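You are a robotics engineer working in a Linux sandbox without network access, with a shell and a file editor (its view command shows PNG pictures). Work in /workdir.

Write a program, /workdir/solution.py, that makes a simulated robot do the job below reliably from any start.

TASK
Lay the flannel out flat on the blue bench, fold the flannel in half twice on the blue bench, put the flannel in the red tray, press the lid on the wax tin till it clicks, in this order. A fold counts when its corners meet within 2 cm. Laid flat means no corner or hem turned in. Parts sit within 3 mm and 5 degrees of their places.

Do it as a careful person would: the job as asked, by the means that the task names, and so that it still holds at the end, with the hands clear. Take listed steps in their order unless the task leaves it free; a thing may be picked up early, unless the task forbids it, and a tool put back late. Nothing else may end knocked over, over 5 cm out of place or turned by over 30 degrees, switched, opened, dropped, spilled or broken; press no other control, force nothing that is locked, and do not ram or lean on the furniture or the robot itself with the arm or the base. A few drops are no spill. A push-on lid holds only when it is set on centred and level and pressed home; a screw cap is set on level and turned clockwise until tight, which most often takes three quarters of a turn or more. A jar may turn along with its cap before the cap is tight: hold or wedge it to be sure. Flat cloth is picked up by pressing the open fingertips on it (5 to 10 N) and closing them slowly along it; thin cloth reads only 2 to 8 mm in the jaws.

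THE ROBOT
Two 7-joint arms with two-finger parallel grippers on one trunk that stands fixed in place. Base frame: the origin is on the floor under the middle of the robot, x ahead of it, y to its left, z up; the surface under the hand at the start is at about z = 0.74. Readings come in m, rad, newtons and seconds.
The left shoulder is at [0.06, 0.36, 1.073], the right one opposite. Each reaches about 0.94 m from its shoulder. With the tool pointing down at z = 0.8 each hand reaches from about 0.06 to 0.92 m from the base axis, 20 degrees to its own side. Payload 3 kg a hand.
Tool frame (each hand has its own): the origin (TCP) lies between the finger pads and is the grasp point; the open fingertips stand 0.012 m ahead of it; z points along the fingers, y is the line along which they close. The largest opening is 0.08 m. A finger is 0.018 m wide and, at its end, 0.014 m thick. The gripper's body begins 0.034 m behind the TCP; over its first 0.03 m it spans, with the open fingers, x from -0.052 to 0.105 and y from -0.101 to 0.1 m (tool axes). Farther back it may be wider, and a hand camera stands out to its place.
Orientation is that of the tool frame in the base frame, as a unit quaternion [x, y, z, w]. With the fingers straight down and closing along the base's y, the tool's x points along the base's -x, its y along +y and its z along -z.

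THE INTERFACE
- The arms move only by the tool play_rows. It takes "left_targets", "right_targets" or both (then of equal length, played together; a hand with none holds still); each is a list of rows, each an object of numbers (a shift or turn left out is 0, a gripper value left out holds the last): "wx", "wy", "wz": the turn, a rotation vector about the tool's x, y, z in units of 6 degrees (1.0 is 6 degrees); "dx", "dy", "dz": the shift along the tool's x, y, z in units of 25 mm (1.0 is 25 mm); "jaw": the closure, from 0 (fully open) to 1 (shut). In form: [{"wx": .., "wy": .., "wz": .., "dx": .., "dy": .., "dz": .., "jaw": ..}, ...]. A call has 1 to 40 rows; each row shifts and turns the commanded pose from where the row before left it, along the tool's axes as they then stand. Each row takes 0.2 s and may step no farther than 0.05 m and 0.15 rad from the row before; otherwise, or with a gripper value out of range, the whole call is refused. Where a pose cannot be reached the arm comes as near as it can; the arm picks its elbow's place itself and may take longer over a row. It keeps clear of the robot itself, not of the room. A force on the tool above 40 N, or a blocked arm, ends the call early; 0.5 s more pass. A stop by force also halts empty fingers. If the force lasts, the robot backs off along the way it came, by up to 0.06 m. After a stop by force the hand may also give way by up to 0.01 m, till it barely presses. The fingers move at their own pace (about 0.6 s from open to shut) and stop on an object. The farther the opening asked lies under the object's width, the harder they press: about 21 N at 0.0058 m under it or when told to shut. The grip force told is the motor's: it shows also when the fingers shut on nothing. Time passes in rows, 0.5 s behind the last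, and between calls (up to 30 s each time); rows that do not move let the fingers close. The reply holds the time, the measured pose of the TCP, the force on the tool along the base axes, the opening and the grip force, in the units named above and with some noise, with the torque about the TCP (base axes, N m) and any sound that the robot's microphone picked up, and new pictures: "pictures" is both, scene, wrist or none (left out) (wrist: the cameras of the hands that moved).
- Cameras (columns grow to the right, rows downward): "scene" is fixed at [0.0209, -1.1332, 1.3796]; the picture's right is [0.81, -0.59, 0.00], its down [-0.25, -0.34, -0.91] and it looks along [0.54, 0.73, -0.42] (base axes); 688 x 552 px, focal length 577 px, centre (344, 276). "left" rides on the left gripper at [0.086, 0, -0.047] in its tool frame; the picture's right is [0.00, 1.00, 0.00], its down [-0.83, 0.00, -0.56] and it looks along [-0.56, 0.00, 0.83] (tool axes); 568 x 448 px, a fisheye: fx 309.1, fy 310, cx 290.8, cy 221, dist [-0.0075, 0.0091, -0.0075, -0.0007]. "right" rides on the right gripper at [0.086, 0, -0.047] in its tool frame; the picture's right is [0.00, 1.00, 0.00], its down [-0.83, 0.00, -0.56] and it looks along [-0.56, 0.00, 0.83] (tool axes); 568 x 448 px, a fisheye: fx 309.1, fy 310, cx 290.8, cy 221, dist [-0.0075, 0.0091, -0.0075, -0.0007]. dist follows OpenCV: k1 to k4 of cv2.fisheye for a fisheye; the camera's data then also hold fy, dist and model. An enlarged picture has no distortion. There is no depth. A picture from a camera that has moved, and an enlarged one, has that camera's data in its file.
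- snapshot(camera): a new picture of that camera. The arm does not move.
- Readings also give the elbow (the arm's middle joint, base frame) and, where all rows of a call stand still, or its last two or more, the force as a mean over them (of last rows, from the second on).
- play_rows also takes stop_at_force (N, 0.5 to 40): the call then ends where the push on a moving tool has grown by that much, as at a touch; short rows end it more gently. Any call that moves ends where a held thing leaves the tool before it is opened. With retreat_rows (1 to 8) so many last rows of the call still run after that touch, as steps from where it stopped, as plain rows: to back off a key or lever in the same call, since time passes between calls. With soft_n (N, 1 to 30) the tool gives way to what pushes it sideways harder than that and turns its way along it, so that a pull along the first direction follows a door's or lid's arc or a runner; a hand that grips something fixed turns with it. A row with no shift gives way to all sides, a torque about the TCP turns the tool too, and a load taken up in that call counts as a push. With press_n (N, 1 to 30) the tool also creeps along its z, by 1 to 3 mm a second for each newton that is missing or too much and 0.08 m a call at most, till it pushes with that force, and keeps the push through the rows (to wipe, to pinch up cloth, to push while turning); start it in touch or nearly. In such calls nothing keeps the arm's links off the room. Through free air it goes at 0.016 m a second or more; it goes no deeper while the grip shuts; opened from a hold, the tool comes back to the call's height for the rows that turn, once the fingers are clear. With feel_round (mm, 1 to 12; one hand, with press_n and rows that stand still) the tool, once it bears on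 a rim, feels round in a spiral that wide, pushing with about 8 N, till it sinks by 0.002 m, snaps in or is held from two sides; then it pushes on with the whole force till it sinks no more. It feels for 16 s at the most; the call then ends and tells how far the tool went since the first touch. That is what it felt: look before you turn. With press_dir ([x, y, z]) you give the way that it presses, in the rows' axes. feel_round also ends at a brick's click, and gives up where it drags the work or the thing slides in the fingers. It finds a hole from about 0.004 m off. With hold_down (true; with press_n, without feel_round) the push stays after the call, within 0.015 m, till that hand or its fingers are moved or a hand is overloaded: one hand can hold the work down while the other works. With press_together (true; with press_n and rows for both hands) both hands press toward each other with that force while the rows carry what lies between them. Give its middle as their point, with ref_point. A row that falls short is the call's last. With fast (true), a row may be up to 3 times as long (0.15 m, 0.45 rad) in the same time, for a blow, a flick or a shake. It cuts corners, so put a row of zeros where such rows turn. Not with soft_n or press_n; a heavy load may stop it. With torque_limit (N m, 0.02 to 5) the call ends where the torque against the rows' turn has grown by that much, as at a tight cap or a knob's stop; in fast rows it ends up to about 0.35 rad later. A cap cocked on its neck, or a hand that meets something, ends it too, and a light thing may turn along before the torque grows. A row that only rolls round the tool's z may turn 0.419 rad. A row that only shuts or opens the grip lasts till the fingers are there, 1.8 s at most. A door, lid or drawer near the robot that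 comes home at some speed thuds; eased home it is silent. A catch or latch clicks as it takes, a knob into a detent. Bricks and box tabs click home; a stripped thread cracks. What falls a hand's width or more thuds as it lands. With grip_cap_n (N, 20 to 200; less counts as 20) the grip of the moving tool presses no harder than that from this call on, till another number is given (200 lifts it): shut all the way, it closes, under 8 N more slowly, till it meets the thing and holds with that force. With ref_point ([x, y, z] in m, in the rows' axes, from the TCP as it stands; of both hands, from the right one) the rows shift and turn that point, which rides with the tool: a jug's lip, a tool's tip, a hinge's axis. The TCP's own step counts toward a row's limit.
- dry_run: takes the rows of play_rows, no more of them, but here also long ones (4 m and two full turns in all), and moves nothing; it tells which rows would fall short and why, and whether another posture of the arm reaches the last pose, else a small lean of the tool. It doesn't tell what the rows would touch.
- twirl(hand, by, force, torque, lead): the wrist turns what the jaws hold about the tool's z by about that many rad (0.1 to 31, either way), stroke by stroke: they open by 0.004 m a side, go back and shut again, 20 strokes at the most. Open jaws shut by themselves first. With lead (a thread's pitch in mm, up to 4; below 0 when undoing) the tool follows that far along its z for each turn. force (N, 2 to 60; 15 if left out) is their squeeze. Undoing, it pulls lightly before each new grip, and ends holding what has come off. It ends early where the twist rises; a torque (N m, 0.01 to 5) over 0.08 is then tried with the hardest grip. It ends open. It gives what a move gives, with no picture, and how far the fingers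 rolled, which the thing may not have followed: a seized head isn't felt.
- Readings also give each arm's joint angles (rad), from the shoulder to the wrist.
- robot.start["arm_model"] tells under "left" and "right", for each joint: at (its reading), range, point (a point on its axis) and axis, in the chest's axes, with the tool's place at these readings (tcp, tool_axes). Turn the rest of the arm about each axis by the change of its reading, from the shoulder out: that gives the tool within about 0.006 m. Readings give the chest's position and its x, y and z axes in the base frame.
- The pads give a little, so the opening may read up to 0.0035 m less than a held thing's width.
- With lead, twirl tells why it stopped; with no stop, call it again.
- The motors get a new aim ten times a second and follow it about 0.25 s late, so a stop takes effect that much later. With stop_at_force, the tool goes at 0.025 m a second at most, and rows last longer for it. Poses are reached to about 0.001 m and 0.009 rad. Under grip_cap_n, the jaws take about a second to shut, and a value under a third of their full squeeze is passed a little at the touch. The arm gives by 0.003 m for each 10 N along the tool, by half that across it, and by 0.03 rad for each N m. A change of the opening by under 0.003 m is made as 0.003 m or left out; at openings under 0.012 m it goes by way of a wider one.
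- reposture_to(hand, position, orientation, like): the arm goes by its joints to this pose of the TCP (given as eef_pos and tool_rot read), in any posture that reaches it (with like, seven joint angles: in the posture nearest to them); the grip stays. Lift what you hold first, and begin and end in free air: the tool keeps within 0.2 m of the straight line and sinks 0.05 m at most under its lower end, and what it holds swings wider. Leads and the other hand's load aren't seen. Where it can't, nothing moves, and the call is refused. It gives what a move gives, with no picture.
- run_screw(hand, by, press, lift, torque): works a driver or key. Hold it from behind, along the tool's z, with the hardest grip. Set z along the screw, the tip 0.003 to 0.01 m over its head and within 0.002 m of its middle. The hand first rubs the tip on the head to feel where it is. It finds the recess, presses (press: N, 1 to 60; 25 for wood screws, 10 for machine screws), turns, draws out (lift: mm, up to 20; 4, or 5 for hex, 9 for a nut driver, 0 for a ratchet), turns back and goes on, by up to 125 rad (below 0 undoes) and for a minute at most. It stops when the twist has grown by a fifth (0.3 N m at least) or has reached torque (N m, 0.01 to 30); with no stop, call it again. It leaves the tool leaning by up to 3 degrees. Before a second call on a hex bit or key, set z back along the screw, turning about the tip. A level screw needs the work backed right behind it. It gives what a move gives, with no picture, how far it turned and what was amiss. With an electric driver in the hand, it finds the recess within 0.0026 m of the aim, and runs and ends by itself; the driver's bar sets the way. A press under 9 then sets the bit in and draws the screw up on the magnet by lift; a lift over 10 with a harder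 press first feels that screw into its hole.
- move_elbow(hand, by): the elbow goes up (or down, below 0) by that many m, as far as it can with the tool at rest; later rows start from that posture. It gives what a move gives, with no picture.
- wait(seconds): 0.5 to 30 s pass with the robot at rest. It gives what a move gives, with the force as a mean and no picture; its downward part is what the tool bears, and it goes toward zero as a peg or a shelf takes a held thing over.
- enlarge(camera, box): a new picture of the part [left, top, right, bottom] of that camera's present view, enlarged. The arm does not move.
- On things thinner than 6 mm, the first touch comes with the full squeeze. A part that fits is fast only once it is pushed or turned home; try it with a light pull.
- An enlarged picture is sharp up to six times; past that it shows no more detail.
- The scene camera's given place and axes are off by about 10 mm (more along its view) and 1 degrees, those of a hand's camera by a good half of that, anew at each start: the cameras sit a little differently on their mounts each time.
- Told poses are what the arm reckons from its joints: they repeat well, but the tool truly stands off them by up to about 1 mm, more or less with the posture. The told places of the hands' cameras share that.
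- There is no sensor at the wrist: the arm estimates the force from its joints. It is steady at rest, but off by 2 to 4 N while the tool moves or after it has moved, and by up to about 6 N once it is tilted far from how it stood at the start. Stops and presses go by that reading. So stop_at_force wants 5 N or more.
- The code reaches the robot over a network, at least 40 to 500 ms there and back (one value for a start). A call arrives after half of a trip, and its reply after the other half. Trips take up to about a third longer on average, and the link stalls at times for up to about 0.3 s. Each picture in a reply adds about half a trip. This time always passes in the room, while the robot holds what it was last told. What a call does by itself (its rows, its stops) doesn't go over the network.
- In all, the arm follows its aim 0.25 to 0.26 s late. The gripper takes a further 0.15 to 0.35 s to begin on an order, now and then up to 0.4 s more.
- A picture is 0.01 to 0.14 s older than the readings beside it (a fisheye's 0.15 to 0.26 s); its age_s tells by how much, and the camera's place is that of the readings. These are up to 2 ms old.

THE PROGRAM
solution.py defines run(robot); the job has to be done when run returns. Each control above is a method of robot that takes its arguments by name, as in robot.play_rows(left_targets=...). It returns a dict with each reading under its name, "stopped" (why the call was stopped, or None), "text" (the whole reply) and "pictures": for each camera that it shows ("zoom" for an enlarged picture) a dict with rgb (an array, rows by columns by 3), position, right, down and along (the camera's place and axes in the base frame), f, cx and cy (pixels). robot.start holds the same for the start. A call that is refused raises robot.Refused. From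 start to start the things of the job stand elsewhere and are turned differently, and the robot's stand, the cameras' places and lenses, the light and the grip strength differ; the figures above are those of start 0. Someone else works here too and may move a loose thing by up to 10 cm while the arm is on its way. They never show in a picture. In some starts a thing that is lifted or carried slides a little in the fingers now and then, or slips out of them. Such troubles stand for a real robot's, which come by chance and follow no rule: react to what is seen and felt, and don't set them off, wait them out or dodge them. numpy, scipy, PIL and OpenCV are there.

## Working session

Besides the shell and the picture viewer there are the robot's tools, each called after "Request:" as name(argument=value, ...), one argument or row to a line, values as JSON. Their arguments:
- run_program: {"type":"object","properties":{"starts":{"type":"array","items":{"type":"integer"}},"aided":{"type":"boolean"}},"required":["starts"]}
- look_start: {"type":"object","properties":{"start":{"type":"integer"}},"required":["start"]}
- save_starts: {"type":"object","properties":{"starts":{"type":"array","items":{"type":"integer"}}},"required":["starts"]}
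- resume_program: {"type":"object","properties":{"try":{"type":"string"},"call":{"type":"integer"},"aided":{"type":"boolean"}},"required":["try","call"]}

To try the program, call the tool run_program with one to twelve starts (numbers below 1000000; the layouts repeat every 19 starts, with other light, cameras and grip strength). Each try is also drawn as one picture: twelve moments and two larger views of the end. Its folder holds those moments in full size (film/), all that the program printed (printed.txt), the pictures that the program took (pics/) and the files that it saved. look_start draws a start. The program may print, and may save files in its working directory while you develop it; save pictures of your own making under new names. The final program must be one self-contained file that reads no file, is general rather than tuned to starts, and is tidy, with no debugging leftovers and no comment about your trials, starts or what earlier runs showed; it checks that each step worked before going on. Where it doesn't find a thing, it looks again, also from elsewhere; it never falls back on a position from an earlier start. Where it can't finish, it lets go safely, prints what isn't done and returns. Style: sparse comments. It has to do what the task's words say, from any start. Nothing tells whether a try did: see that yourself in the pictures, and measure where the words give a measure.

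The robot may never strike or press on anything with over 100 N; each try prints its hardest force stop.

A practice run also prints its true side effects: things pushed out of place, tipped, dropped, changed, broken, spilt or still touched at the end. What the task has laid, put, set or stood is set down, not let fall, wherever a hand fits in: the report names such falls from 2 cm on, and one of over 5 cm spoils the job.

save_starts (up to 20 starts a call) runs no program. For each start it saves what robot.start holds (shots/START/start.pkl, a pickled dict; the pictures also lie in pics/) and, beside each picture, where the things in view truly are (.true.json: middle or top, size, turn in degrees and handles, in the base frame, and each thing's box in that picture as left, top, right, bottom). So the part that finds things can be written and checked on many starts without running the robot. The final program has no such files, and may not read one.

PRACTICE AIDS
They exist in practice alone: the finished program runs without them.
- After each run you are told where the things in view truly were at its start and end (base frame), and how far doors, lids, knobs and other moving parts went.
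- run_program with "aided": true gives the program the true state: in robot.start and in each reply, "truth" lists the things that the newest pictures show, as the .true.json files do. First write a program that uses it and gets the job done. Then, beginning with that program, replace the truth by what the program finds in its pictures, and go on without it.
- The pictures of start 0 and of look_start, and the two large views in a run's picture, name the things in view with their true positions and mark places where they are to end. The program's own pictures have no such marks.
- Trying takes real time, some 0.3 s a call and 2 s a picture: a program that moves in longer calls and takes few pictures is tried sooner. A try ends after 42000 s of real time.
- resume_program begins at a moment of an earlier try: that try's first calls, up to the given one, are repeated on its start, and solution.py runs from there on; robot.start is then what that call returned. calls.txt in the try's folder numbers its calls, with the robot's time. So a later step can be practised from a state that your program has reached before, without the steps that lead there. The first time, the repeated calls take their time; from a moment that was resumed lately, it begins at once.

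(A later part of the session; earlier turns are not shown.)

```bash
cd /workdir; cat src/d_plan.py src/f_lid.py; cat dev/m1.py dev/xl.py dev/build.sh
```

```text
# ---------------------------------------------------------------- planning

# A grasp is a spot and the direction along which the fingers close. It lies this far from an edge
# that runs beside the fingers, and this far from one that the outer finger stands on.
BESIDE, BEYOND = 0.012, PINCH / 2 + 0.0105
# A corner that is pinched may stay turned in, so the fingers keep this much farther off.
SPARED = 0.03


class Bench:
    """What is known of the bench: its near edge and where the tray, the tin and the lid stand."""

    grid = Grid([0.2, -0.78], [1.02, 0.52], 0.002)

    def __init__(self, edge):
        self.edge = edge
        self.tray = self.tin = self.lid = None

    def update(self, views):
        """Takes in new views; forgets the tray's place where they speak against it."""
        right_side = Grid([self.edge, -0.75], [0.92, 0.15], 0.002)
        for name, spot, height, least in (('lid', spot_lid, LID_HEIGHT, 0.06), ('tin', spot_tin, TIN_HEIGHT, 0.2)):
            place, score = max((spot(v, right_side, BENCH + height) for v in views), key=lambda found: found[1])
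            if score > least:
                setattr(self, name, place)
        self.update_tray(views)
        if self.tray:
            self.map_room()

    def update_tray(self, views):
        grid = Grid([self.edge, -0.3], [1.0, 0.6], 0.002)
        evidence = tray_evidence(views, grid)
        middle, turn, share = find_tray(evidence, grid)
        self.tray and log('TRAYFIT %.3f' % (share - evidence[self.to_tray(grid.xy) < 0].mean()))  # DBG
        if share > 0.85:
            self.tray = middle, turn
        elif self.tray and share > evidence[self.to_tray(grid.xy) < 0].mean() + 0.07:
            self.tray = None

    def map_room(self):
        """Maps the room for cloth on the bench, and for fingers, which also fit into the tray."""
        to_tray = self.to_tray(self.grid.xy)
        small = [norm(self.grid.xy - p) - LID_RADIUS for p in (self.tin, self.lid) if p is not None]
        self.room = np.minimum.reduce([to_tray] + small)
        self.finger_room = np.minimum.reduce([np.abs(to_tray + 0.007) - 0.007, self.grid.xy[..., 0] - self.edge + 0.005] + small)

    def to_tray(self, xy):
        middle, turn = self.tray
        d = np.abs((xy - middle) @ heading(np.array([turn, turn + 90])).T) - TRAY_SIZE / 2
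        return norm(np.maximum(d, 0)) + np.minimum(d.max(-1), 0)

    def fingers_fit(self, p):
        tips = p[:2] + np.outer(np.linspace(-1, 1, 5), (PINCH / 2 + 0.008) * heading(p[3] + 90))
        return self.grid.read(self.finger_room, tips).min() > 0.014

    def in_reach(self, poses):
        """Whether the hands get there, and keep off the wall behind the bench."""
        return all(p[0] < self.edge + BENCH_DEPTH - 0.13 and spare_reach(h, p[:2], p[2], leaning(h, p)[4]) > 0
                   for h, p in poses.items())

    def sites(self, pair, size, turns, ways, then, lead=BESIDE, run_up=0.05):
        """Where to let go of a piece that is dragged along way * heading(turn), as (pair, way), the best first.

        size is the piece's length and width, lead how far it reaches ahead of the hands; then are
        the two spots (behind the hands, to their left) that are likely to be pinched next.
        """
        length, width = size
        middles = Grid([self.edge, -0.45], [min(0.84, self.edge + BENCH_DEPTH - 0.14), 0.12], 0.006).xy.reshape(-1, 2)
        across = np.linspace(-width / 2, width / 2, 10)
        piece = np.array([(u, v) for u in np.linspace(lead - length, lead, 10) for v in across])
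        trail = np.array([(lead - length - u, v) for u in np.arange(0.025, run_up + 0.01, 0.025) for v in across])
        fingers = []
        for hand, yaw in zip(HANDS, pair.yaws):
            outward = SIDE[hand] * (pair.span + pair.slack() * np.array([0, 1])) / 2
            fingers += [(u, v) + t * heading(yaw + 90) for u in (0, -0.025, -0.05) for v in outward for t in (-0.031, 0, 0.031)]
        found = []
        for turn, way in ((turn, way) for turn in turns for way in ways):
            axes = np.array([way * heading(turn), heading(turn + 90)])
            later = sorted(np.array(then) * [-1, 1] @ axes, key=lambda p: -p[1])
            spare, gap = [], []
            for left, right in (np.outer([1, -1], (pair.span + pair.slack()) / 2 * axes[1]), later):
                left, right = middles + left, middles + right
                spare.append(np.minimum(spare_reach('left', left, TOUCH), spare_reach('right', right, TOUCH)))
                gap.append(arm_gap(left, right) - np.minimum(0.165, norm(left - right) - 0.006))
            for hand in HANDS:
                start = middles - (length + 0.05) * axes[0] + SIDE[hand] * pair.span / 2 * axes[1]
                spare[1] = np.minimum(spare[1], np.max([spare_reach(hand, start, TOUCH + length, lean) for lean in (-30, 0, 30)], 0))
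            ok = np.flatnonzero((spare[0] > 0.002) & (gap[0] > -0.02))
            spots = middles[ok, None] + np.array(fingers) @ axes
            ok = ok[np.minimum(self.grid.read(self.room, spots), spots[..., 0] - self.edge + 0.012).min(1) > 0.014]
            if not len(ok):
                continue
            spots = middles[ok, None] + piece @ axes
            room = np.minimum(self.grid.read(self.room, spots), spots[..., 0] - self.edge - 0.008)
            swept = self.grid.read(self.room, middles[ok, None] + trail @ axes).min(1)
            score = (ease(room.min(1), 0.012) + np.minimum(room, 0).sum(1) / 0.05 + 0.5 * ease(swept, 0.012)
                     + 0.3 * ease(spare[0][ok], 0.015) + 0.3 * ease(spare[1][ok], 0.015)
                     + 0.3 * ease(gap[0][ok], 0.01) + 0.4 * ease(gap[1][ok], 0.004)
                     - 0.004 * abs(abs(turn) - turns[0]) - 1.5 * spots[..., 0].min(1))
            k = np.argmax(score)
            found.append((score[k], pair.but(middle=middles[ok[k]], turn=turn), way))
            found[-1][1].__class__.told = {**getattr(Pair, 'told', {}), (turn, way): (score[k], middles[ok[k]], turn, way, pair.span, 'room', room[k].min(), swept[k], 'spare', spare[0][ok[k]], spare[1][ok[k]], 'gap', gap[0][ok[k]], gap[1][ok[k]])}  # DBG
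        [log('SITE', *[a if isinstance(a, str) else np.round(a, 3) for a in Pair.told[p.turn, w]]) for _, p, w in sorted(found, key=lambda site: -site[0])[:1]]  # DBG
        return [site[1:] for site in sorted(found, key=lambda site: -site[0])]

    def fitting(self, cloth, *grasps):
        """The pair that takes two grasps, if the arms can."""
        grasps = sorted(grasps, key=lambda grasp: -grasp[0][1])
        poses = [pose(spot, TOUCH, bearing(closing) - 90) for spot, closing in grasps]
        if not all(spare_reach(h, p[:2], TOUCH) > 0.001 and cloth.under(p) > 0.004 and self.fingers_fit(p) for h, p in zip(HANDS, poses)):
            return None
        pair = Pair.of(*poses)
        # Each camera points away from the other hand, or at the robot.
        pair.yaws = wrap(pair.yaws + [70, -70], 180) - [70, -70]
        return pair if pair.clear() and pair.but(span=pair.span - 0.8 * pair.slack()).clear() else None


def ease(margin, scale):
    """Rises with a margin and levels off at 0 once there is plenty of it."""
    x = margin / scale
    return np.where(x > 0, -np.exp(-np.abs(x)), x - 1)


def corner_grasps(tip, way):
    """The grasps at a corner that close along and across the hem that runs the given way."""
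    hem, side = tip.arms[way], tip.arms[-way]
    start = tip.point + hem * SPARED
    return (start + hem * BEYOND + side * BESIDE, hem), (start + hem * BESIDE + side * BEYOND, side)


def hem_holds(cloth):
    """Holds on a hem that runs from a clean corner, as (merit, grasp, other grasp)."""
    n = len(cloth.line)
    for tip in (t for t in cloth.tips if t.square):
        for way in (-1, 1):
            run = cloth.hem(tip, way)
            for end in cloth.tips:
                length = (end.index - tip.index) * way % n
                if end.square and length < run + 15 and abs(length / 1000 - CLOTH) < 0.03:
                    merit = 1.0 - 200 * (tip.wavy + end.wavy) + min(run, 330) / 1000
                    for i, a in enumerate(corner_grasps(tip, way)):
                        for j, b in enumerate(corner_grasps(end, -way)):
                            yield merit - (0.4 if i != j else 0.1 * (1 - i)), a, b
            for length in range(min(run, 330) - 45, 170, -10):
                k = (tip.index + way * length) % n
                inward = heading(bearing(cloth.along[k]) + 90)
                merit = length / 1000 + min(cloth.hem(tip, -way), 100) / 2000
                for a, b in zip(corner_grasps(tip, way), ((cloth.line[k] + inward * BESIDE, cloth.along[k]), (cloth.line[k] + inward * BEYOND, inward))):
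                    yield merit, a, b
                    merit += 0.03


def rim_grasps(cloth):
    """Grasps just inside the outline, as (merit, grasp); those at corners are best."""
    ends = [(t.index, 0.095 if t.square else 0.02) for t in cloth.tips] + [(k, 0) for k in range(0, len(cloth.line), 40)]
    inside = cloth.grid.xy[::2, ::2][cloth.depth[::2, ::2] > 0.009]
    corners = np.array([t.point for t in cloth.tips if t.square]).reshape(-1, 2)
    for k, bonus in ends:
        near = inside[norm(inside - cloth.line[k]) < 0.075]
        for closing in heading(np.arange(0, 180, 30)):
            tips = near[:, None] + np.outer([-1, 1], (PINCH / 2 + 0.003) * closing)
            spared = (norm(tips[:, :, None] - corners) > SPARED + 0.008).all((1, 2))
            fit = near[spared & (cloth.grid.read(cloth.depth, tips).min(1) > 0.009)]
            if len(fit):
                away = norm(fit - cloth.line[k])
                yield bonus - away.min(), (fit[away.argmin()], closing)


def rim_holds(cloth):
    """Holds well apart on the rim; on a wide footprint, both on one side of it."""
    grasps = list(rim_grasps(cloth))
    for i, (merit, a) in enumerate(grasps):
        for other, b in grasps[:i]:
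            apart = norm(a[0] - b[0])
            if 0.13 < apart < 0.36:
                athwart = max(cloth.grid.read(cloth.depth, (a[0] + b[0]) / 2) - 0.04, 0) * (cloth.area > 0.62 * CLOTH ** 2)
                yield 0.3 * min(apart, 0.28) + merit + other - 3 * athwart, a, b


def folded(cloth, folds):
    """The footprint's corners, a long side first, if it is that of the flannel laid flat and folded so many times."""
    corners, stray = cloth.quad()
    sides = norm(np.roll(corners, -1, 0) - corners)
    first = int(sides[1::2].sum() > sides[::2].sum())
    corners, sides = np.roll(corners, -first, 0), np.roll(sides, -first)
    blunt = max(norm(cloth.line - c).min() for c in corners)
    off = sides - CLOTH * np.tile([(1, 1), (1, 0.5), (0.5, 0.5)][folds], 2)
    skew = abs(norm(corners[0] - corners[2]) - norm(corners[1] - corners[3]))
    log('SHAPE', folds, 'off', off, 'stray %.4f blunt %.4f skew %.4f area %.3f' % (stray, blunt, skew, cloth.area / CLOTH ** 2), corners.round(3).tolist())  # DBG
    fine = -0.016 < off.min() and off.max() < 0.012 and stray < 0.01 and skew < 0.025 and blunt < (0.008, 0.012, 0.012)[folds]
    return corners if fine else None


def turned_corner(cloth):
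    """Where a corner belongs that is turned in a little, on a flannel that else lies flat."""
    corners, stray = cloth.quad()
    blunt = np.array([norm(cloth.line - c).min() for c in corners])
    square = np.abs(norm(np.roll(corners, -1, 0) - corners) - CLOTH).max() < 0.025
    if square and stray < 0.025 and 0.008 < blunt.max() < 0.03:
        return corners[blunt.argmax()]


# ---------------------------------------------------------------- the lid

class Lid:
    HAND = 'right'
    GRIP = BENCH + 0.0145
    CARRY = GRIP + TIN_HEIGHT + 0.018
    SEATED = GRIP + TIN_HEIGHT - 0.0075

    def __init__(self, cell):
        self.cell, self.arms, self.bench = cell, cell.arms, cell.bench
        self.yaw = 0.0

    def over(self, xy, z, **options):
        return self.arms.move({self.HAND: pose(xy, z, self.yaw)}, **options)

    def view(self, xy, z):
        return self.cell.views(self.over(xy, z, rest=2, pictures='wrist'))[0]

    def height(self):
        return self.arms.place(self.HAND)[2]

    def holding(self):
        return abs(self.arms.width(self.HAND) - 2 * LID_RADIUS) < 0.005

    def park(self):
        self.arms.move(*self.cell.route(Pair([0.42, -0.05], 0, 0.7, [0, 0]), 1.0), opening=0.08)

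    def locate(self, name, find, z):
        """A thing's middle, from two opposite views, in which the camera's errors cancel."""
        near = getattr(self.bench, name)
        for _ in range(3 if near is not None else 0):
            easy, found = easy_yaw(self.HAND, near), []
            for self.yaw in sorted((easy - 90, easy + 90), key=lambda yaw: abs(yaw - self.yaw)):
                found.append(find(self.view(near, z + 0.09), near, z))
            seen = [circle[:2] for circle in found if circle is not None]
            if not seen:
                break
            before, near = near, np.mean(seen, 0)
            log('FOUND', name, seen, near, {k: o['centre'] for k, o in self.arms.truth.items() if 'wax' in k})  # DBG
            if len(seen) == 2 and norm(seen[0] - seen[1]) < 0.012 and norm(near - before) < 0.02:
                setattr(self.bench, name, near)
                return near
        setattr(self.bench, name, None)
        self.cell.find_things()
        self.park()
        raise Mishap(f'the {name} is not to be seen')

    def in_hand(self, view):
        """The lid's ring in the tool's axes, as (x, y, radius), or None."""
        tcp = self.arms.place(self.HAND)
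        circle = find_lid(view, tcp[:2], tcp[2] - self.GRIP + BENCH + LID_HEIGHT, 0.035)
        if circle is not None:
            return np.r_[self.arms.rotation(self.HAND).inv().apply([*(circle[:2] - tcp[:2]), 0])[:2], circle[2]]

    def pick_up(self, lid, tin):
        """Grips the lid; returns how it lies in the fingers."""
        easy = easy_yaw(self.HAND, (lid + tin) / 2)
        self.yaw = easy + wrap(bearing(lid - tin) - easy, 180)
        circle = find_lid(self.view(lid, BENCH + 0.07), lid, BENCH + LID_HEIGHT)
        if circle is None or norm(circle[:2] - lid) > 0.007:
            raise Mishap('the lid has moved')
        self.over(lid, self.GRIP + 0.018)
        if self.over(lid, self.GRIP, stop_at_force=9)['stopped']:
            raise Mishap('something is in the way of the fingers')
        self.arms.jaws([self.HAND], 0, grip_cap_n=35)
        ring = self.in_hand(self.view(lid, self.GRIP + 0.002))
        if not self.holding() or ring is None or norm(ring[:2]) > 0.008:
            raise Mishap('the grip on the lid is off')
        return ring

    def check_grip(self, view, ring):
        now = self.in_hand(view) if self.holding() else None
        log('INHAND', ring, now)  # DBG
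        if now is None or norm(now[:2] - ring[:2]) > 0.0012 or abs(now[2] - ring[2]) > 0.0004:
            raise Mishap('the lid has slipped')

    def set_on(self, lid, tin, ring):
        self.over(lid, self.CARRY)
        view = self.view(tin + 0.06 * heading(self.yaw), self.CARRY)
        self.check_grip(view, ring)
        circle = find_tin(view, tin, BENCH + TIN_HEIGHT)
        if circle is None or norm(circle[:2] - tin) > 0.008:
            raise Mishap('the tin has moved')
        self.check_grip(self.view(tin, self.CARRY - 0.008), ring)
        self.over(tin, self.SEATED, step=0.003, stop_at_force=6)
        self.arms.stay([self.HAND], 4, press_n=7)
        if self.holding() and self.height() > self.SEATED + 0.002:
            self.arms.stay([self.HAND], 6, press_n=8, feel_round=3)
        if not self.holding() or self.height() > self.SEATED + 0.002:
            raise Mishap('the lid does not go on')

    def press_home(self):
        """Presses till it clicks: first in the grip, then with the shut fingers on its middle."""
        arms, hands = self.arms, [self.HAND]
        middle = arms.place(self.HAND)[:2]
        for force in (18, 30):
            if not arms.clicked:
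                arms.stay(hands, 6, press_n=force)
        arms.jaws(hands, 0.075)
        self.over(middle, self.CARRY)
        if not arms.clicked:
            arms.jaws(hands, 0)
            self.over(middle, self.SEATED + 0.008, stop_at_force=9)
            arms.stay(hands, 8, press_n=30)
            if not arms.clicked:
                arms.play({self.HAND: [dict(dz=0.04)] * 8})
            self.over(middle, self.CARRY)
            arms.jaws(hands, 0.08)

    def let_go(self):
        """Puts the lid back where it lay, if it is still held."""
        if self.arms.width(self.HAND) < 0.07:
            if self.holding():
                self.over(self.arms.place(self.HAND), self.CARRY + 0.01 if self.height() > self.GRIP + 0.01 else self.height())
                self.over(self.bench.lid, self.height())
                self.over(self.bench.lid, self.GRIP, stop_at_force=6)
            self.arms.jaws([self.HAND], 0.08)
        self.over(self.arms.place(self.HAND), max(self.height(), HOVER))

    def do(self):
        self.park()
        for _ in range(8):
            try:
                tin = self.locate('tin', find_tin, BENCH + TIN_HEIGHT)
                lid = self.locate('lid', find_lid, BENCH + LID_HEIGHT)
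                ring = self.pick_up(lid, tin)
                self.arms.clicked = False
                self.set_on(lid, tin, ring)
                break
            except Mishap as mishap:
                log('MISHAP', mishap)  # DBG
                trouble = mishap
                self.let_go()
        else:
            raise GiveUp(trouble)
        self.press_home()
        top = BENCH + TIN_HEIGHT + 0.003
        if find_lid(self.view(tin, top + 0.09), tin, top) is None or not self.arms.clicked:
            raise GiveUp('the lid has not clicked home')
        log('LID DONE', {k: (o['centre'], o['tilt']) for k, o in self.arms.truth.items() if 'wax' in k})  # DBG
        self.park()
MOST = 11


def run(robot):
    cell = Cell(robot)
    cell.begin()
    for job in (Flannel, Lid):
        try:
            job(cell).do()
            print('done', job.__name__, cell.arms.state['t'])
        except GiveUp as e:
            print('gave up', e)
def setup(robot):
    cell = Cell(robot)
    cell.bench = Bench(0.36)
    return cell, Flannel(cell)


def tell(f, what):
    t = f.arms.truth['flannel']
    c = np.array(t['own_corners'])
    gaps = np.sort(norm(c[:, None, :2] - c[None, :, :2])[np.triu_indices(4, 1)])
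    print('X', what, 'gaps', gaps.round(3), c.round(3).tolist(), t['lies_open'], t['top_z'], 'w', [f.arms.width(h) for h in HANDS])
    return c


def sweep_shut(f, inward, opening, force=6):
    """inward: {hand: xy direction from the outer to the inner finger}"""
    arms = f.arms
    n = int(opening / 0.004)
    rows = {}
    for h, d in inward.items():
        dy = float(np.sign(arms.rotation(h).inv().apply(np.r_[d, 0])[1]) * (opening - 0.004) / 2 / n / 0.025)
        rows[h] = [dict(jaw=closure(opening * max(1 - (k + 1) / n, 0)), dy=dy * (k > 0)) for k in range(n + 1)]
    arms.play(rows, grip_cap_n=200)
    arms.jaws(list(inward), 0, grip_cap_n=30)


def straddle(f, edges, opening=0.05, inside=0.032, force=6, yaws=None):
    """edges: {hand: (point on the edge, inward direction)}"""
    arms = f.arms
    def P(z):
        return {h: pose(p + d * (inside - opening / 2), z, wrap(bearing(d) - 90 - easy_yaw(h, p), 180) + easy_yaw(h, p) if yaws is None else yaws[h]) for h, (p, d) in edges.items()}
    arms.move(P(TOUCH + 0.1), P(TOUCH + 0.05), P(TOUCH + 0.02), P(TOUCH + 0.012), opening=opening)
    f.touch_down(P(TOUCH), force)
    sweep_shut(f, {h: d for h, (p, d) in edges.items()}, opening)
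    arms.stay(list(edges), 1, pictures='wrist')
    tell(f, 'shut')


def rub(f, hand, a, b, force, yaw, step=0.004):
    arms = f.arms
    arms.move({hand: pose(a, TOUCH + 0.06, yaw)}, {hand: pose(a, TOUCH + 0.03, yaw)}, opening=0)
    f.touch_down({hand: pose(a, TOUCH, yaw)}, force)
    shift = np.r_[np.array(b) - a, 0]
    n = int(norm(shift) / step)
    d = arms.rotation(hand).inv().apply(shift) / 0.025 / n
    arms.play({hand: [dict(dx=float(d[0]), dy=float(d[1]))] * n}, press_n=force)
    log('RUB', arms.force(hand))
    arms.move({hand: pose(b, TOUCH + 0.05, yaw)}, rest=2, pictures='wrist', opening=0.04)


def sides(f, what):
    c = np.array(f.arms.truth['flannel']['own_corners'])
    print('X', what, 'sides', norm(c - np.roll(c, 1, 0)).round(3), c.round(3).tolist())
    return c


def turn_over(f, hands, d, length, last=0.006, step=0.03):
    """Carries what the hands hold over an arc along d."""
    arms = f.arms
    start = {h: arms.pose(h) for h in hands}
    prof = [(0.01, 0.025), (0.15, 0.075), (0.35, 0.115), (0.5, 0.125), (0.7, 0.09), (0.92, 0.035), (1, last)]
    arms.move(*({h: pose(p[:2] + d * u * length, TOUCH + z, p[3]) for h, p in start.items()} for u, z in prof[:4]), step=step, pictures='both')
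    tell(f, 'top')
    arms.move(*({h: pose(p[:2] + d * u * length, TOUCH + z, p[3]) for h, p in start.items()} for u, z in prof[4:]), step=step, pictures='both')
    tell(f, 'landed')
    arms.jaws(hands, 0.05)
    arms.move({h: np.r_[arms.place(h)[:2], TOUCH + 0.15, arms.pose(h)[3], 0] for h in hands}, pictures='both')
    return tell(f, 'released')
#!/bin/bash
cd /workdir; F=""; for n in "$@"; do F="$F dev/$n.py"; done; cat src/[a-f]_*.py $F > solution.py; python3 -m py_compile solution.py && wc -l solution.py
```

```bash
cd /workdir; cat dev/hs.py dev/dm.py dev/ds.py dev/fb.py; python3 dev/hs.py 019 | cut -c1-220; ls runs
```

```text
import sys,glob,re
for d in sorted(glob.glob(f'/workdir/runs/{sys.argv[1]}*')):
    out=[];w='';t=0
    for l in open(d+'/log.txt'):
        if l.startswith('#') and ' t=' in l:
            ws=re.findall(r' w(\S+) g(\S+)',l)
            if ws and max(float(a) for a,_ in ws)<0.02: w='/'.join('%.0f'%(float(a)*1e4) for a,_ in ws)
            m=re.search(r't=(\S+)',l); t=float(m.group(1))
        if l.startswith('STAGE'): p=l.split(); out.append(f"{'['+w+']' if w else ''} | {p[1] if p[1]!='-1' else ''}@{p[3]} a{p[5][-4:].lstrip('0')}"); w=''
        if l.startswith('HOLD'): out.append(' '.join(x for x in l.split()[1:3] if x[0].isalpha() or x in '01'))
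        if l.startswith('TAUT'): out.append('T%.0f'%(float(l.split()[1])*100))
        if l.startswith('MISHAP'): out.append('!'+l[7:].strip()[-24:].replace(' ','_'))
        if l.startswith('LID DONE'): out.append('LID')
    print(d.split('/')[-1][4:],'t=%.0f'%t,' '.join(out))
import sys,glob,cv2,os
sys.path.insert(0,'/workdir'); from mont import mont
r=sys.argv[1]; w=int(sys.argv[2]) if len(sys.argv)>2 else 300
rows=[sorted(glob.glob(d+'/d[0-9]*.png')) for d in sorted(glob.glob(f'/workdir/runs/{r}*'))]
n=int(sys.argv[3]) if len(sys.argv)>3 else max(map(len,rows))
import numpy as np
ims=[];lab=[]
for row in rows:
    for k in range(-(-len(row)//n)*n):
        if k<len(row): ims.append(row[k]); lab.append(row[k].split('/')[-2][9:]+' '+os.path.basename(row[k])[:-4])
        else: ims.append(np.zeros((10,100,3),np.uint8)); lab.append('')
cv2.imwrite('/workdir/tmp/m.png',mont(ims,n,w,lab))
import sys,glob,cv2
sys.path.insert(0,'/workdir'); from mont import mont
fs=sum((sorted(glob.glob(f'/workdir/runs/{r}/d[0-9]*.png')) for r in sys.argv[1:]),[])
ims=[cv2.imread(f)[40:440,90:500] for f in fs]
cv2.imwrite('/workdir/tmp/m.png',mont(ims,6,325,[f.split('start')[1][:-4] for f in fs]))
"""Signed corner offsets of each fold: top minus bottom along the drag and across it, at hang and at the end."""
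import sys,re,glob,numpy as np
np.set_printoptions(precision=1,suppress=True,linewidth=200)
H=lambda a:np.array([np.cos(np.radians(a)),np.sin(np.radians(a))])
for d in sorted(sum((glob.glob(f'/workdir/runs/{r}*') for r in sys.argv[1:]),[])):
    L=open(d+'/log.txt').read().splitlines()
    tr=lambda l:np.array(eval(re.search(r'\[\[.*\]\]',l).group(0)))
    for i,l in enumerate(L):
        if not l.startswith('HOLD fold'): continue
        j=next((k for k in range(i+1,len(L)) if L[k].startswith('STAGE')),len(L))
        T=[tr(x) for x in L[i:j] if 'TRUE' in x]
        if len(T)<3 or any('MISHAP' in x for x in L[i:j]): print(d[-11:],l[:11],[x for x in L[i:j] if 'MISHAP' in x]); continue
        n=[float(x) for x in re.findall(r'-?\d+\.?\d*(?:e-?\d+)?',l)]
        st,mid,t0,end,t1=int(n[0]),np.array(n[1:3]),n[3],np.array(n[4:6]),n[6]
        way=np.sign((end-T[-1][:,:2].mean(0))@H(t1))
        u=(T[0][:,:2]-mid)@H(t0)*way; v=(T[0][:,:2]-mid)@H(t0+90)
        w=re.findall(r' w(0\.\d+)',[x for x in L[i:j] if x.startswith('#') and re.search(r' w0\.00',x)][-1])
        order=np.lexsort((v,u>0))   # top pair first
        out=[]
        for C in (T[1],T[-1]):
            U=(C[:,:2]-end)@H(t1)*way; V=(C[:,:2]-end)@H(t1+90)
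            out.append((U[order]*1e3,V[order]*1e3,C[order,2]))
        print(d[-11:],'fold',st,'way',way,'w',w,'before u',u[order]*1e3,'v',v[order]*1e3)
        print('      hang z',(out[0][2]-.74)*1e3,'v',out[0][1]-out[0][1].mean(),' end u',out[1][0],'v',out[1][1],'z',(out[1][2]-.74)*1e3)
start1 t=379  | @5 a.33 rim T26 [17/27] | @20 a.66 hem T25 [23/21] | 0@39 a.98 fold 0 [23/23] | @55 a.47 whole T25 [21/21] | 0@75 a1.01 fold 0 [23/25] | 1@90 a.49 fold 1 [17/23] | @105 a.31 shake left  | @117 a.19 shake 
start11 t=414  | @5 a.28 rim T22 [27/25] | @21 a.56 rim T39 [32/15] | @37 a.51 hem T18 [23/23] | @54 a.77 whole T24 [32/40] | @74 a.76 whole T25 [23/23] | 0@92 a.99 fold 0 [23/25] | 1@107 a.49 fold 1 [29/25] | @122 a.26 
start12 t=342  | @5 a.28 rim T28 [29/36] | @19 a.40 rim T25 [22/25] | @39 a.79 rim T27 [22/25] | @58 a.80 whole T25 [22/22] | 0@76 a1.00 fold 0 [25/25] | 1@91 a.51 fold 1 [68/68] | 2@106 a.26 stow  | 3@122 a.24 LID
start14 t=486  | @5 a.22 rim T22 [40/20] | @23 a.29 rim T25 [50/30] | @39 a.36 rim T36 [63/30] | @55 a.39 rim T35 [30/20] | @73 a.36 rim T27 [26/30] | @88 a.43 rim !and_has_lost_the_flannel [30/0] | @103 a.30 rim !an_arm
start3 t=473  | @4 a.25 rim T20 [25/25] | @18 a.31 rim T31 [32/24] | @34 a.63 hem T20 [25/22] | @53 a.89 rim T30 [22/34] | @68 a.68 hem T21 [22/22] | @88 a.99 wipe [0/0] | @99 a.92 whole T26 [22/25] | 0@118 a1.01 fold 0 
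start4 t=521  | @5 a.27 rim T33 [20/37] | @24 a.38 hem T22 [22/42] | @45 a.43 shake right  | @57 a.24 rim !an_arm_fell_short [24/33] | @75 a.26 rim T25 [29/24] | @92 a.22 rim T18 [51/20] | @112 a.30 rim T28 [18/24] | @12
002_start0
003_start1
003_start2
003_start3
003_start4
003_start5
003_start6
003_start7
003_start8
004_start1
004_start3
004_start5
004_start6
004_start7
004_start8
005_start3
006_start3
007_start0
007_start1
007_start2
007_start3
007_start4
007_start6
008_start3
009_start3
010_start0
010_start1
010_start10
010_start13
010_start2
010_start3
010_start4
010_start6
010_start8
010_start9
011_start4
012_start0
012_start1
012_start10
012_start11
012_start2
012_start3
012_start4
012_start5
012_start6
012_start7
012_start8
012_start9
013_start10
014_start10
015_start11
016_start10
017_start10
018_start11
019_start1
019_start11
019_start12
019_start14
019_start3
019_start4
```

```bash
cd /workdir; python3 dev/hs.py 019 | fold -w 230; python3 dev/hs.py 012 | fold -w 230; python3 dev/ds.py 019_start14 019_start4
```

```text
start1 t=379  | @5 a.33 rim T26 [17/27] | @20 a.66 hem T25 [23/21] | 0@39 a.98 fold 0 [23/23] | @55 a.47 whole T25 [21/21] | 0@75 a1.01 fold 0 [23/25] | 1@90 a.49 fold 1 [17/23] | @105 a.31 shake left  | @117 a.19 shake right  | @
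131 a.20 rim !an_arm_fell_short LID
start11 t=414  | @5 a.28 rim T22 [27/25] | @21 a.56 rim T39 [32/15] | @37 a.51 hem T18 [23/23] | @54 a.77 whole T24 [32/40] | @74 a.76 whole T25 [23/23] | 0@92 a.99 fold 0 [23/25] | 1@107 a.49 fold 1 [29/25] | @122 a.26 shake righ
t  | @133 a.22 rim !_is_now_the_measured_one [25/34] | @150 a.23 rim T16 [23/25] | @166 a.39 rim T25 LID
start12 t=342  | @5 a.28 rim T28 [29/36] | @19 a.40 rim T25 [22/25] | @39 a.79 rim T27 [22/25] | @58 a.80 whole T25 [22/22] | 0@76 a1.00 fold 0 [25/25] | 1@91 a.51 fold 1 [68/68] | 2@106 a.26 stow  | 3@122 a.24 LID
start14 t=486  | @5 a.22 rim T22 [40/20] | @23 a.29 rim T25 [50/30] | @39 a.36 rim T36 [63/30] | @55 a.39 rim T35 [30/20] | @73 a.36 rim T27 [26/30] | @88 a.43 rim !and_has_lost_the_flannel [30/0] | @103 a.30 rim !an_arm_fell_shor
t [26/30] | @117 a.30 rim T36 [23/26] | @138 a.56 rim T34 [30/40] | @154 a.49 rim T28 [102/69] | @169 a.54 rim T32 LID
start3 t=473  | @4 a.25 rim T20 [25/25] | @18 a.31 rim T31 [32/24] | @34 a.63 hem T20 [25/22] | @53 a.89 rim T30 [22/34] | @68 a.68 hem T21 [22/22] | @88 a.99 wipe [0/0] | @99 a.92 whole T26 [22/25] | 0@118 a1.01 fold 0 !a_pinch_h
as_missed [0/25] | @129 a.91 whole again T25 [24/22] | 0@147 a1.01 fold 0 [24/25] | @162 a.49 hem T24 LID
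start4 t=521  | @5 a.27 rim T33 [20/37] | @24 a.38 hem T22 [22/42] | @45 a.43 shake right  | @57 a.24 rim !an_arm_fell_short [24/33] | @75 a.26 rim T25 [29/24] | @92 a.22 rim T18 [51/20] | @112 a.30 rim T28 [18/24] | @127 a.64 rim
 !a_pinch_has_missed [0/31] | @138 a.63 hem T26 [48/29] | @158 a.66 rim T31 [24/18] | @174 a.53 rim T27 LID
start0 t=331  | @3 a.30 rim T23 [27/34] | @20 a.72 hem !an_arm_fell_short [25/21] | @32 a.71 whole T32 [25/27] | @50 a.90 hem T22 [25/29] | @69 a1.02 whole T24 [25/29] | @88 a1.03 whole again !a_pinch_has_missed [0/25] | @104 a1.0
1 whole again T31 [25/27] | @125 a1.03 hem T26 [25/27] | @143 a1.02 whole T24
start1 t=204  | @3 a.33 rim T35 [25/36] | @18 a.38 rim T27 [38/19] | @34 a.67 whole T31 [23/25] | @53 a.94 whole T32 [23/23] | 0@71 a1.02 fold 0 [23/25] | 1@83 a.49 fold 1 [21/42] | @96 a.27
start10 t=241  | @3 a.30 rim !a_pinch_has_missed [0/40] | @15 a.34 rim T25 [28/24] | @30 a.66 hem T19 [24/24] | @49 a.89 whole T24 [24/24] | 0@67 a1.00 fold 0 [24/24] | 1@79 a.48 fold 1 [24/36] | 2@92 a.25 stow [32/32] | @111 a.20
start11 t=325  | @3 a.28 rim !an_arm_fell_short [17/51] | @15 a.27 rim T40 [44/103] | @31 a.49 whole T24 [25/27] | @49 a1.01 whole again T32 [25/27] | @68 a1.02 hem T24 [25/27] | @87 a.99 whole T32 [25/25] | @104 a1.02 whole again
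 T32 [25/27] | @121 a1.01 hem T24 [27/27] | @141 a.96 whole T32
start2 t=308  | @3 a.26 rim T22 [43/25] | @18 a.20 rim T24 [53/32] | @33 a.36 rim T34 [51/27] | @49 a.34 rim !a_pinch_has_missed [0/25] | @61 a.33 rim !and_has_lost_the_flannel [0/22] | @76 a.18 shake right  | @87 a.22 rim T23 [27
/32] | @102 a.55 hem T23 [25/25] | @123 a.89 whole !a_pinch_has_missed
start3 t=313  | @3 a.25 rim T29 [33/30] | @19 a.43 whole T30 [25/16] | @39 a.89 whole T31 [25/25] | 0@57 a1.02 fold 0 [30/25] | 1@70 a.50 shake right  | @88 a.20 rim !an_arm_fell_short [29/25] | @103 a.21 rim T26 [32/29] | @118 a.
37 rim T38 [25/34] | @134 a.44 whole !a_pinch_has_missed
start4 t=380  | @3 a.27 rim T33 [29/42] | @19 a.45 hem T23 [26/24] | @38 a.97 whole T24 [29/24] | @58 a1.02 whole again T24 [26/24] | @77 a1.02 hem T24 [24/24] | @95 a1.00 whole T24 [29/24] | @114 a1.02 whole again T24 [24/24] | @
134 a1.02 hem !a_pinch_has_missed [0/24] | @148 a1.01 hem T24
start5 t=227  | @3 a.28 rim !a_pinch_has_missed [17/0] | @22 a.31 rim T37 [24/31] | @38 a.33 rim T26 [19/24] | @53 a.73 whole T31 [24/24] | 0@70 a1.01 fold 0 [24/24] | 1@82 a.50 shake right  | @100 a.21 rim !n_the_way_of_the_finge
rs  | @106 a.21 shake right  | @120 a.26 rim !n_the_way_of_the_fingers
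start6 t=314  | @3 a.29 rim !an_arm_fell_short [24/51] | @19 a.31 rim T23 [31/26] | @34 a.48 hem !n_the_way_of_the_fingers  | @38 a.47 rim T37 [27/26] | @54 a.33 rim T26 [26/24] | @69 a.63 whole T31 [24/26] | 0@88 a1.02 fold 0 [26
/26] | 1@101 a.48 shake left  | @119 a.18 shake right
start7 t=301  | @3 a.24 rim T24 [51/32] | @23 a.36 rim T39 [38/26] | @40 a.48 rim T23 [42/27] | @56 a.56 rim T31 [43/30] | @72 a.40 rim T27 [47/32] | @88 a.38 rim !a_pinch_has_missed [0/23] | @101 a.38 rim T32 [29/25] | @117 a.46 
hem T25 [26/72] | @137 a.78 hem !n_the_way_of_the_fingers
start8 t=254  | @3 a.29 rim !_is_now_the_measured_one [39/26] | @17 a.26 rim T30 [66/27] | @32 a.46 rim !the_flannel_has_moved  | @35 a.46 rim T30 [53/26] | @51 a.33 rim T26 [27/20] | @67 a.78 hem T27 [19/26] | @85 a.86 hem T26 [2
4/26] | 0@104 a1.02 fold 0 [26/26] | 1@117 a.49 fold 1 !a_pinch_has_missed
start9 t=210  | @3 a.25 rim T21 [54/24] | @18 a.55 hem !an_arm_fell_short [20/28] | @30 a.56 rim !a_pinch_has_missed [32/0] | @42 a.55 rim T29 [32/32] | @56 a.50 hem T18 [28/24] | @75 a.85 hem T26 [24/24] | 0@93 a1.00 fold 0 [22/2
2] | @105 a.49
```

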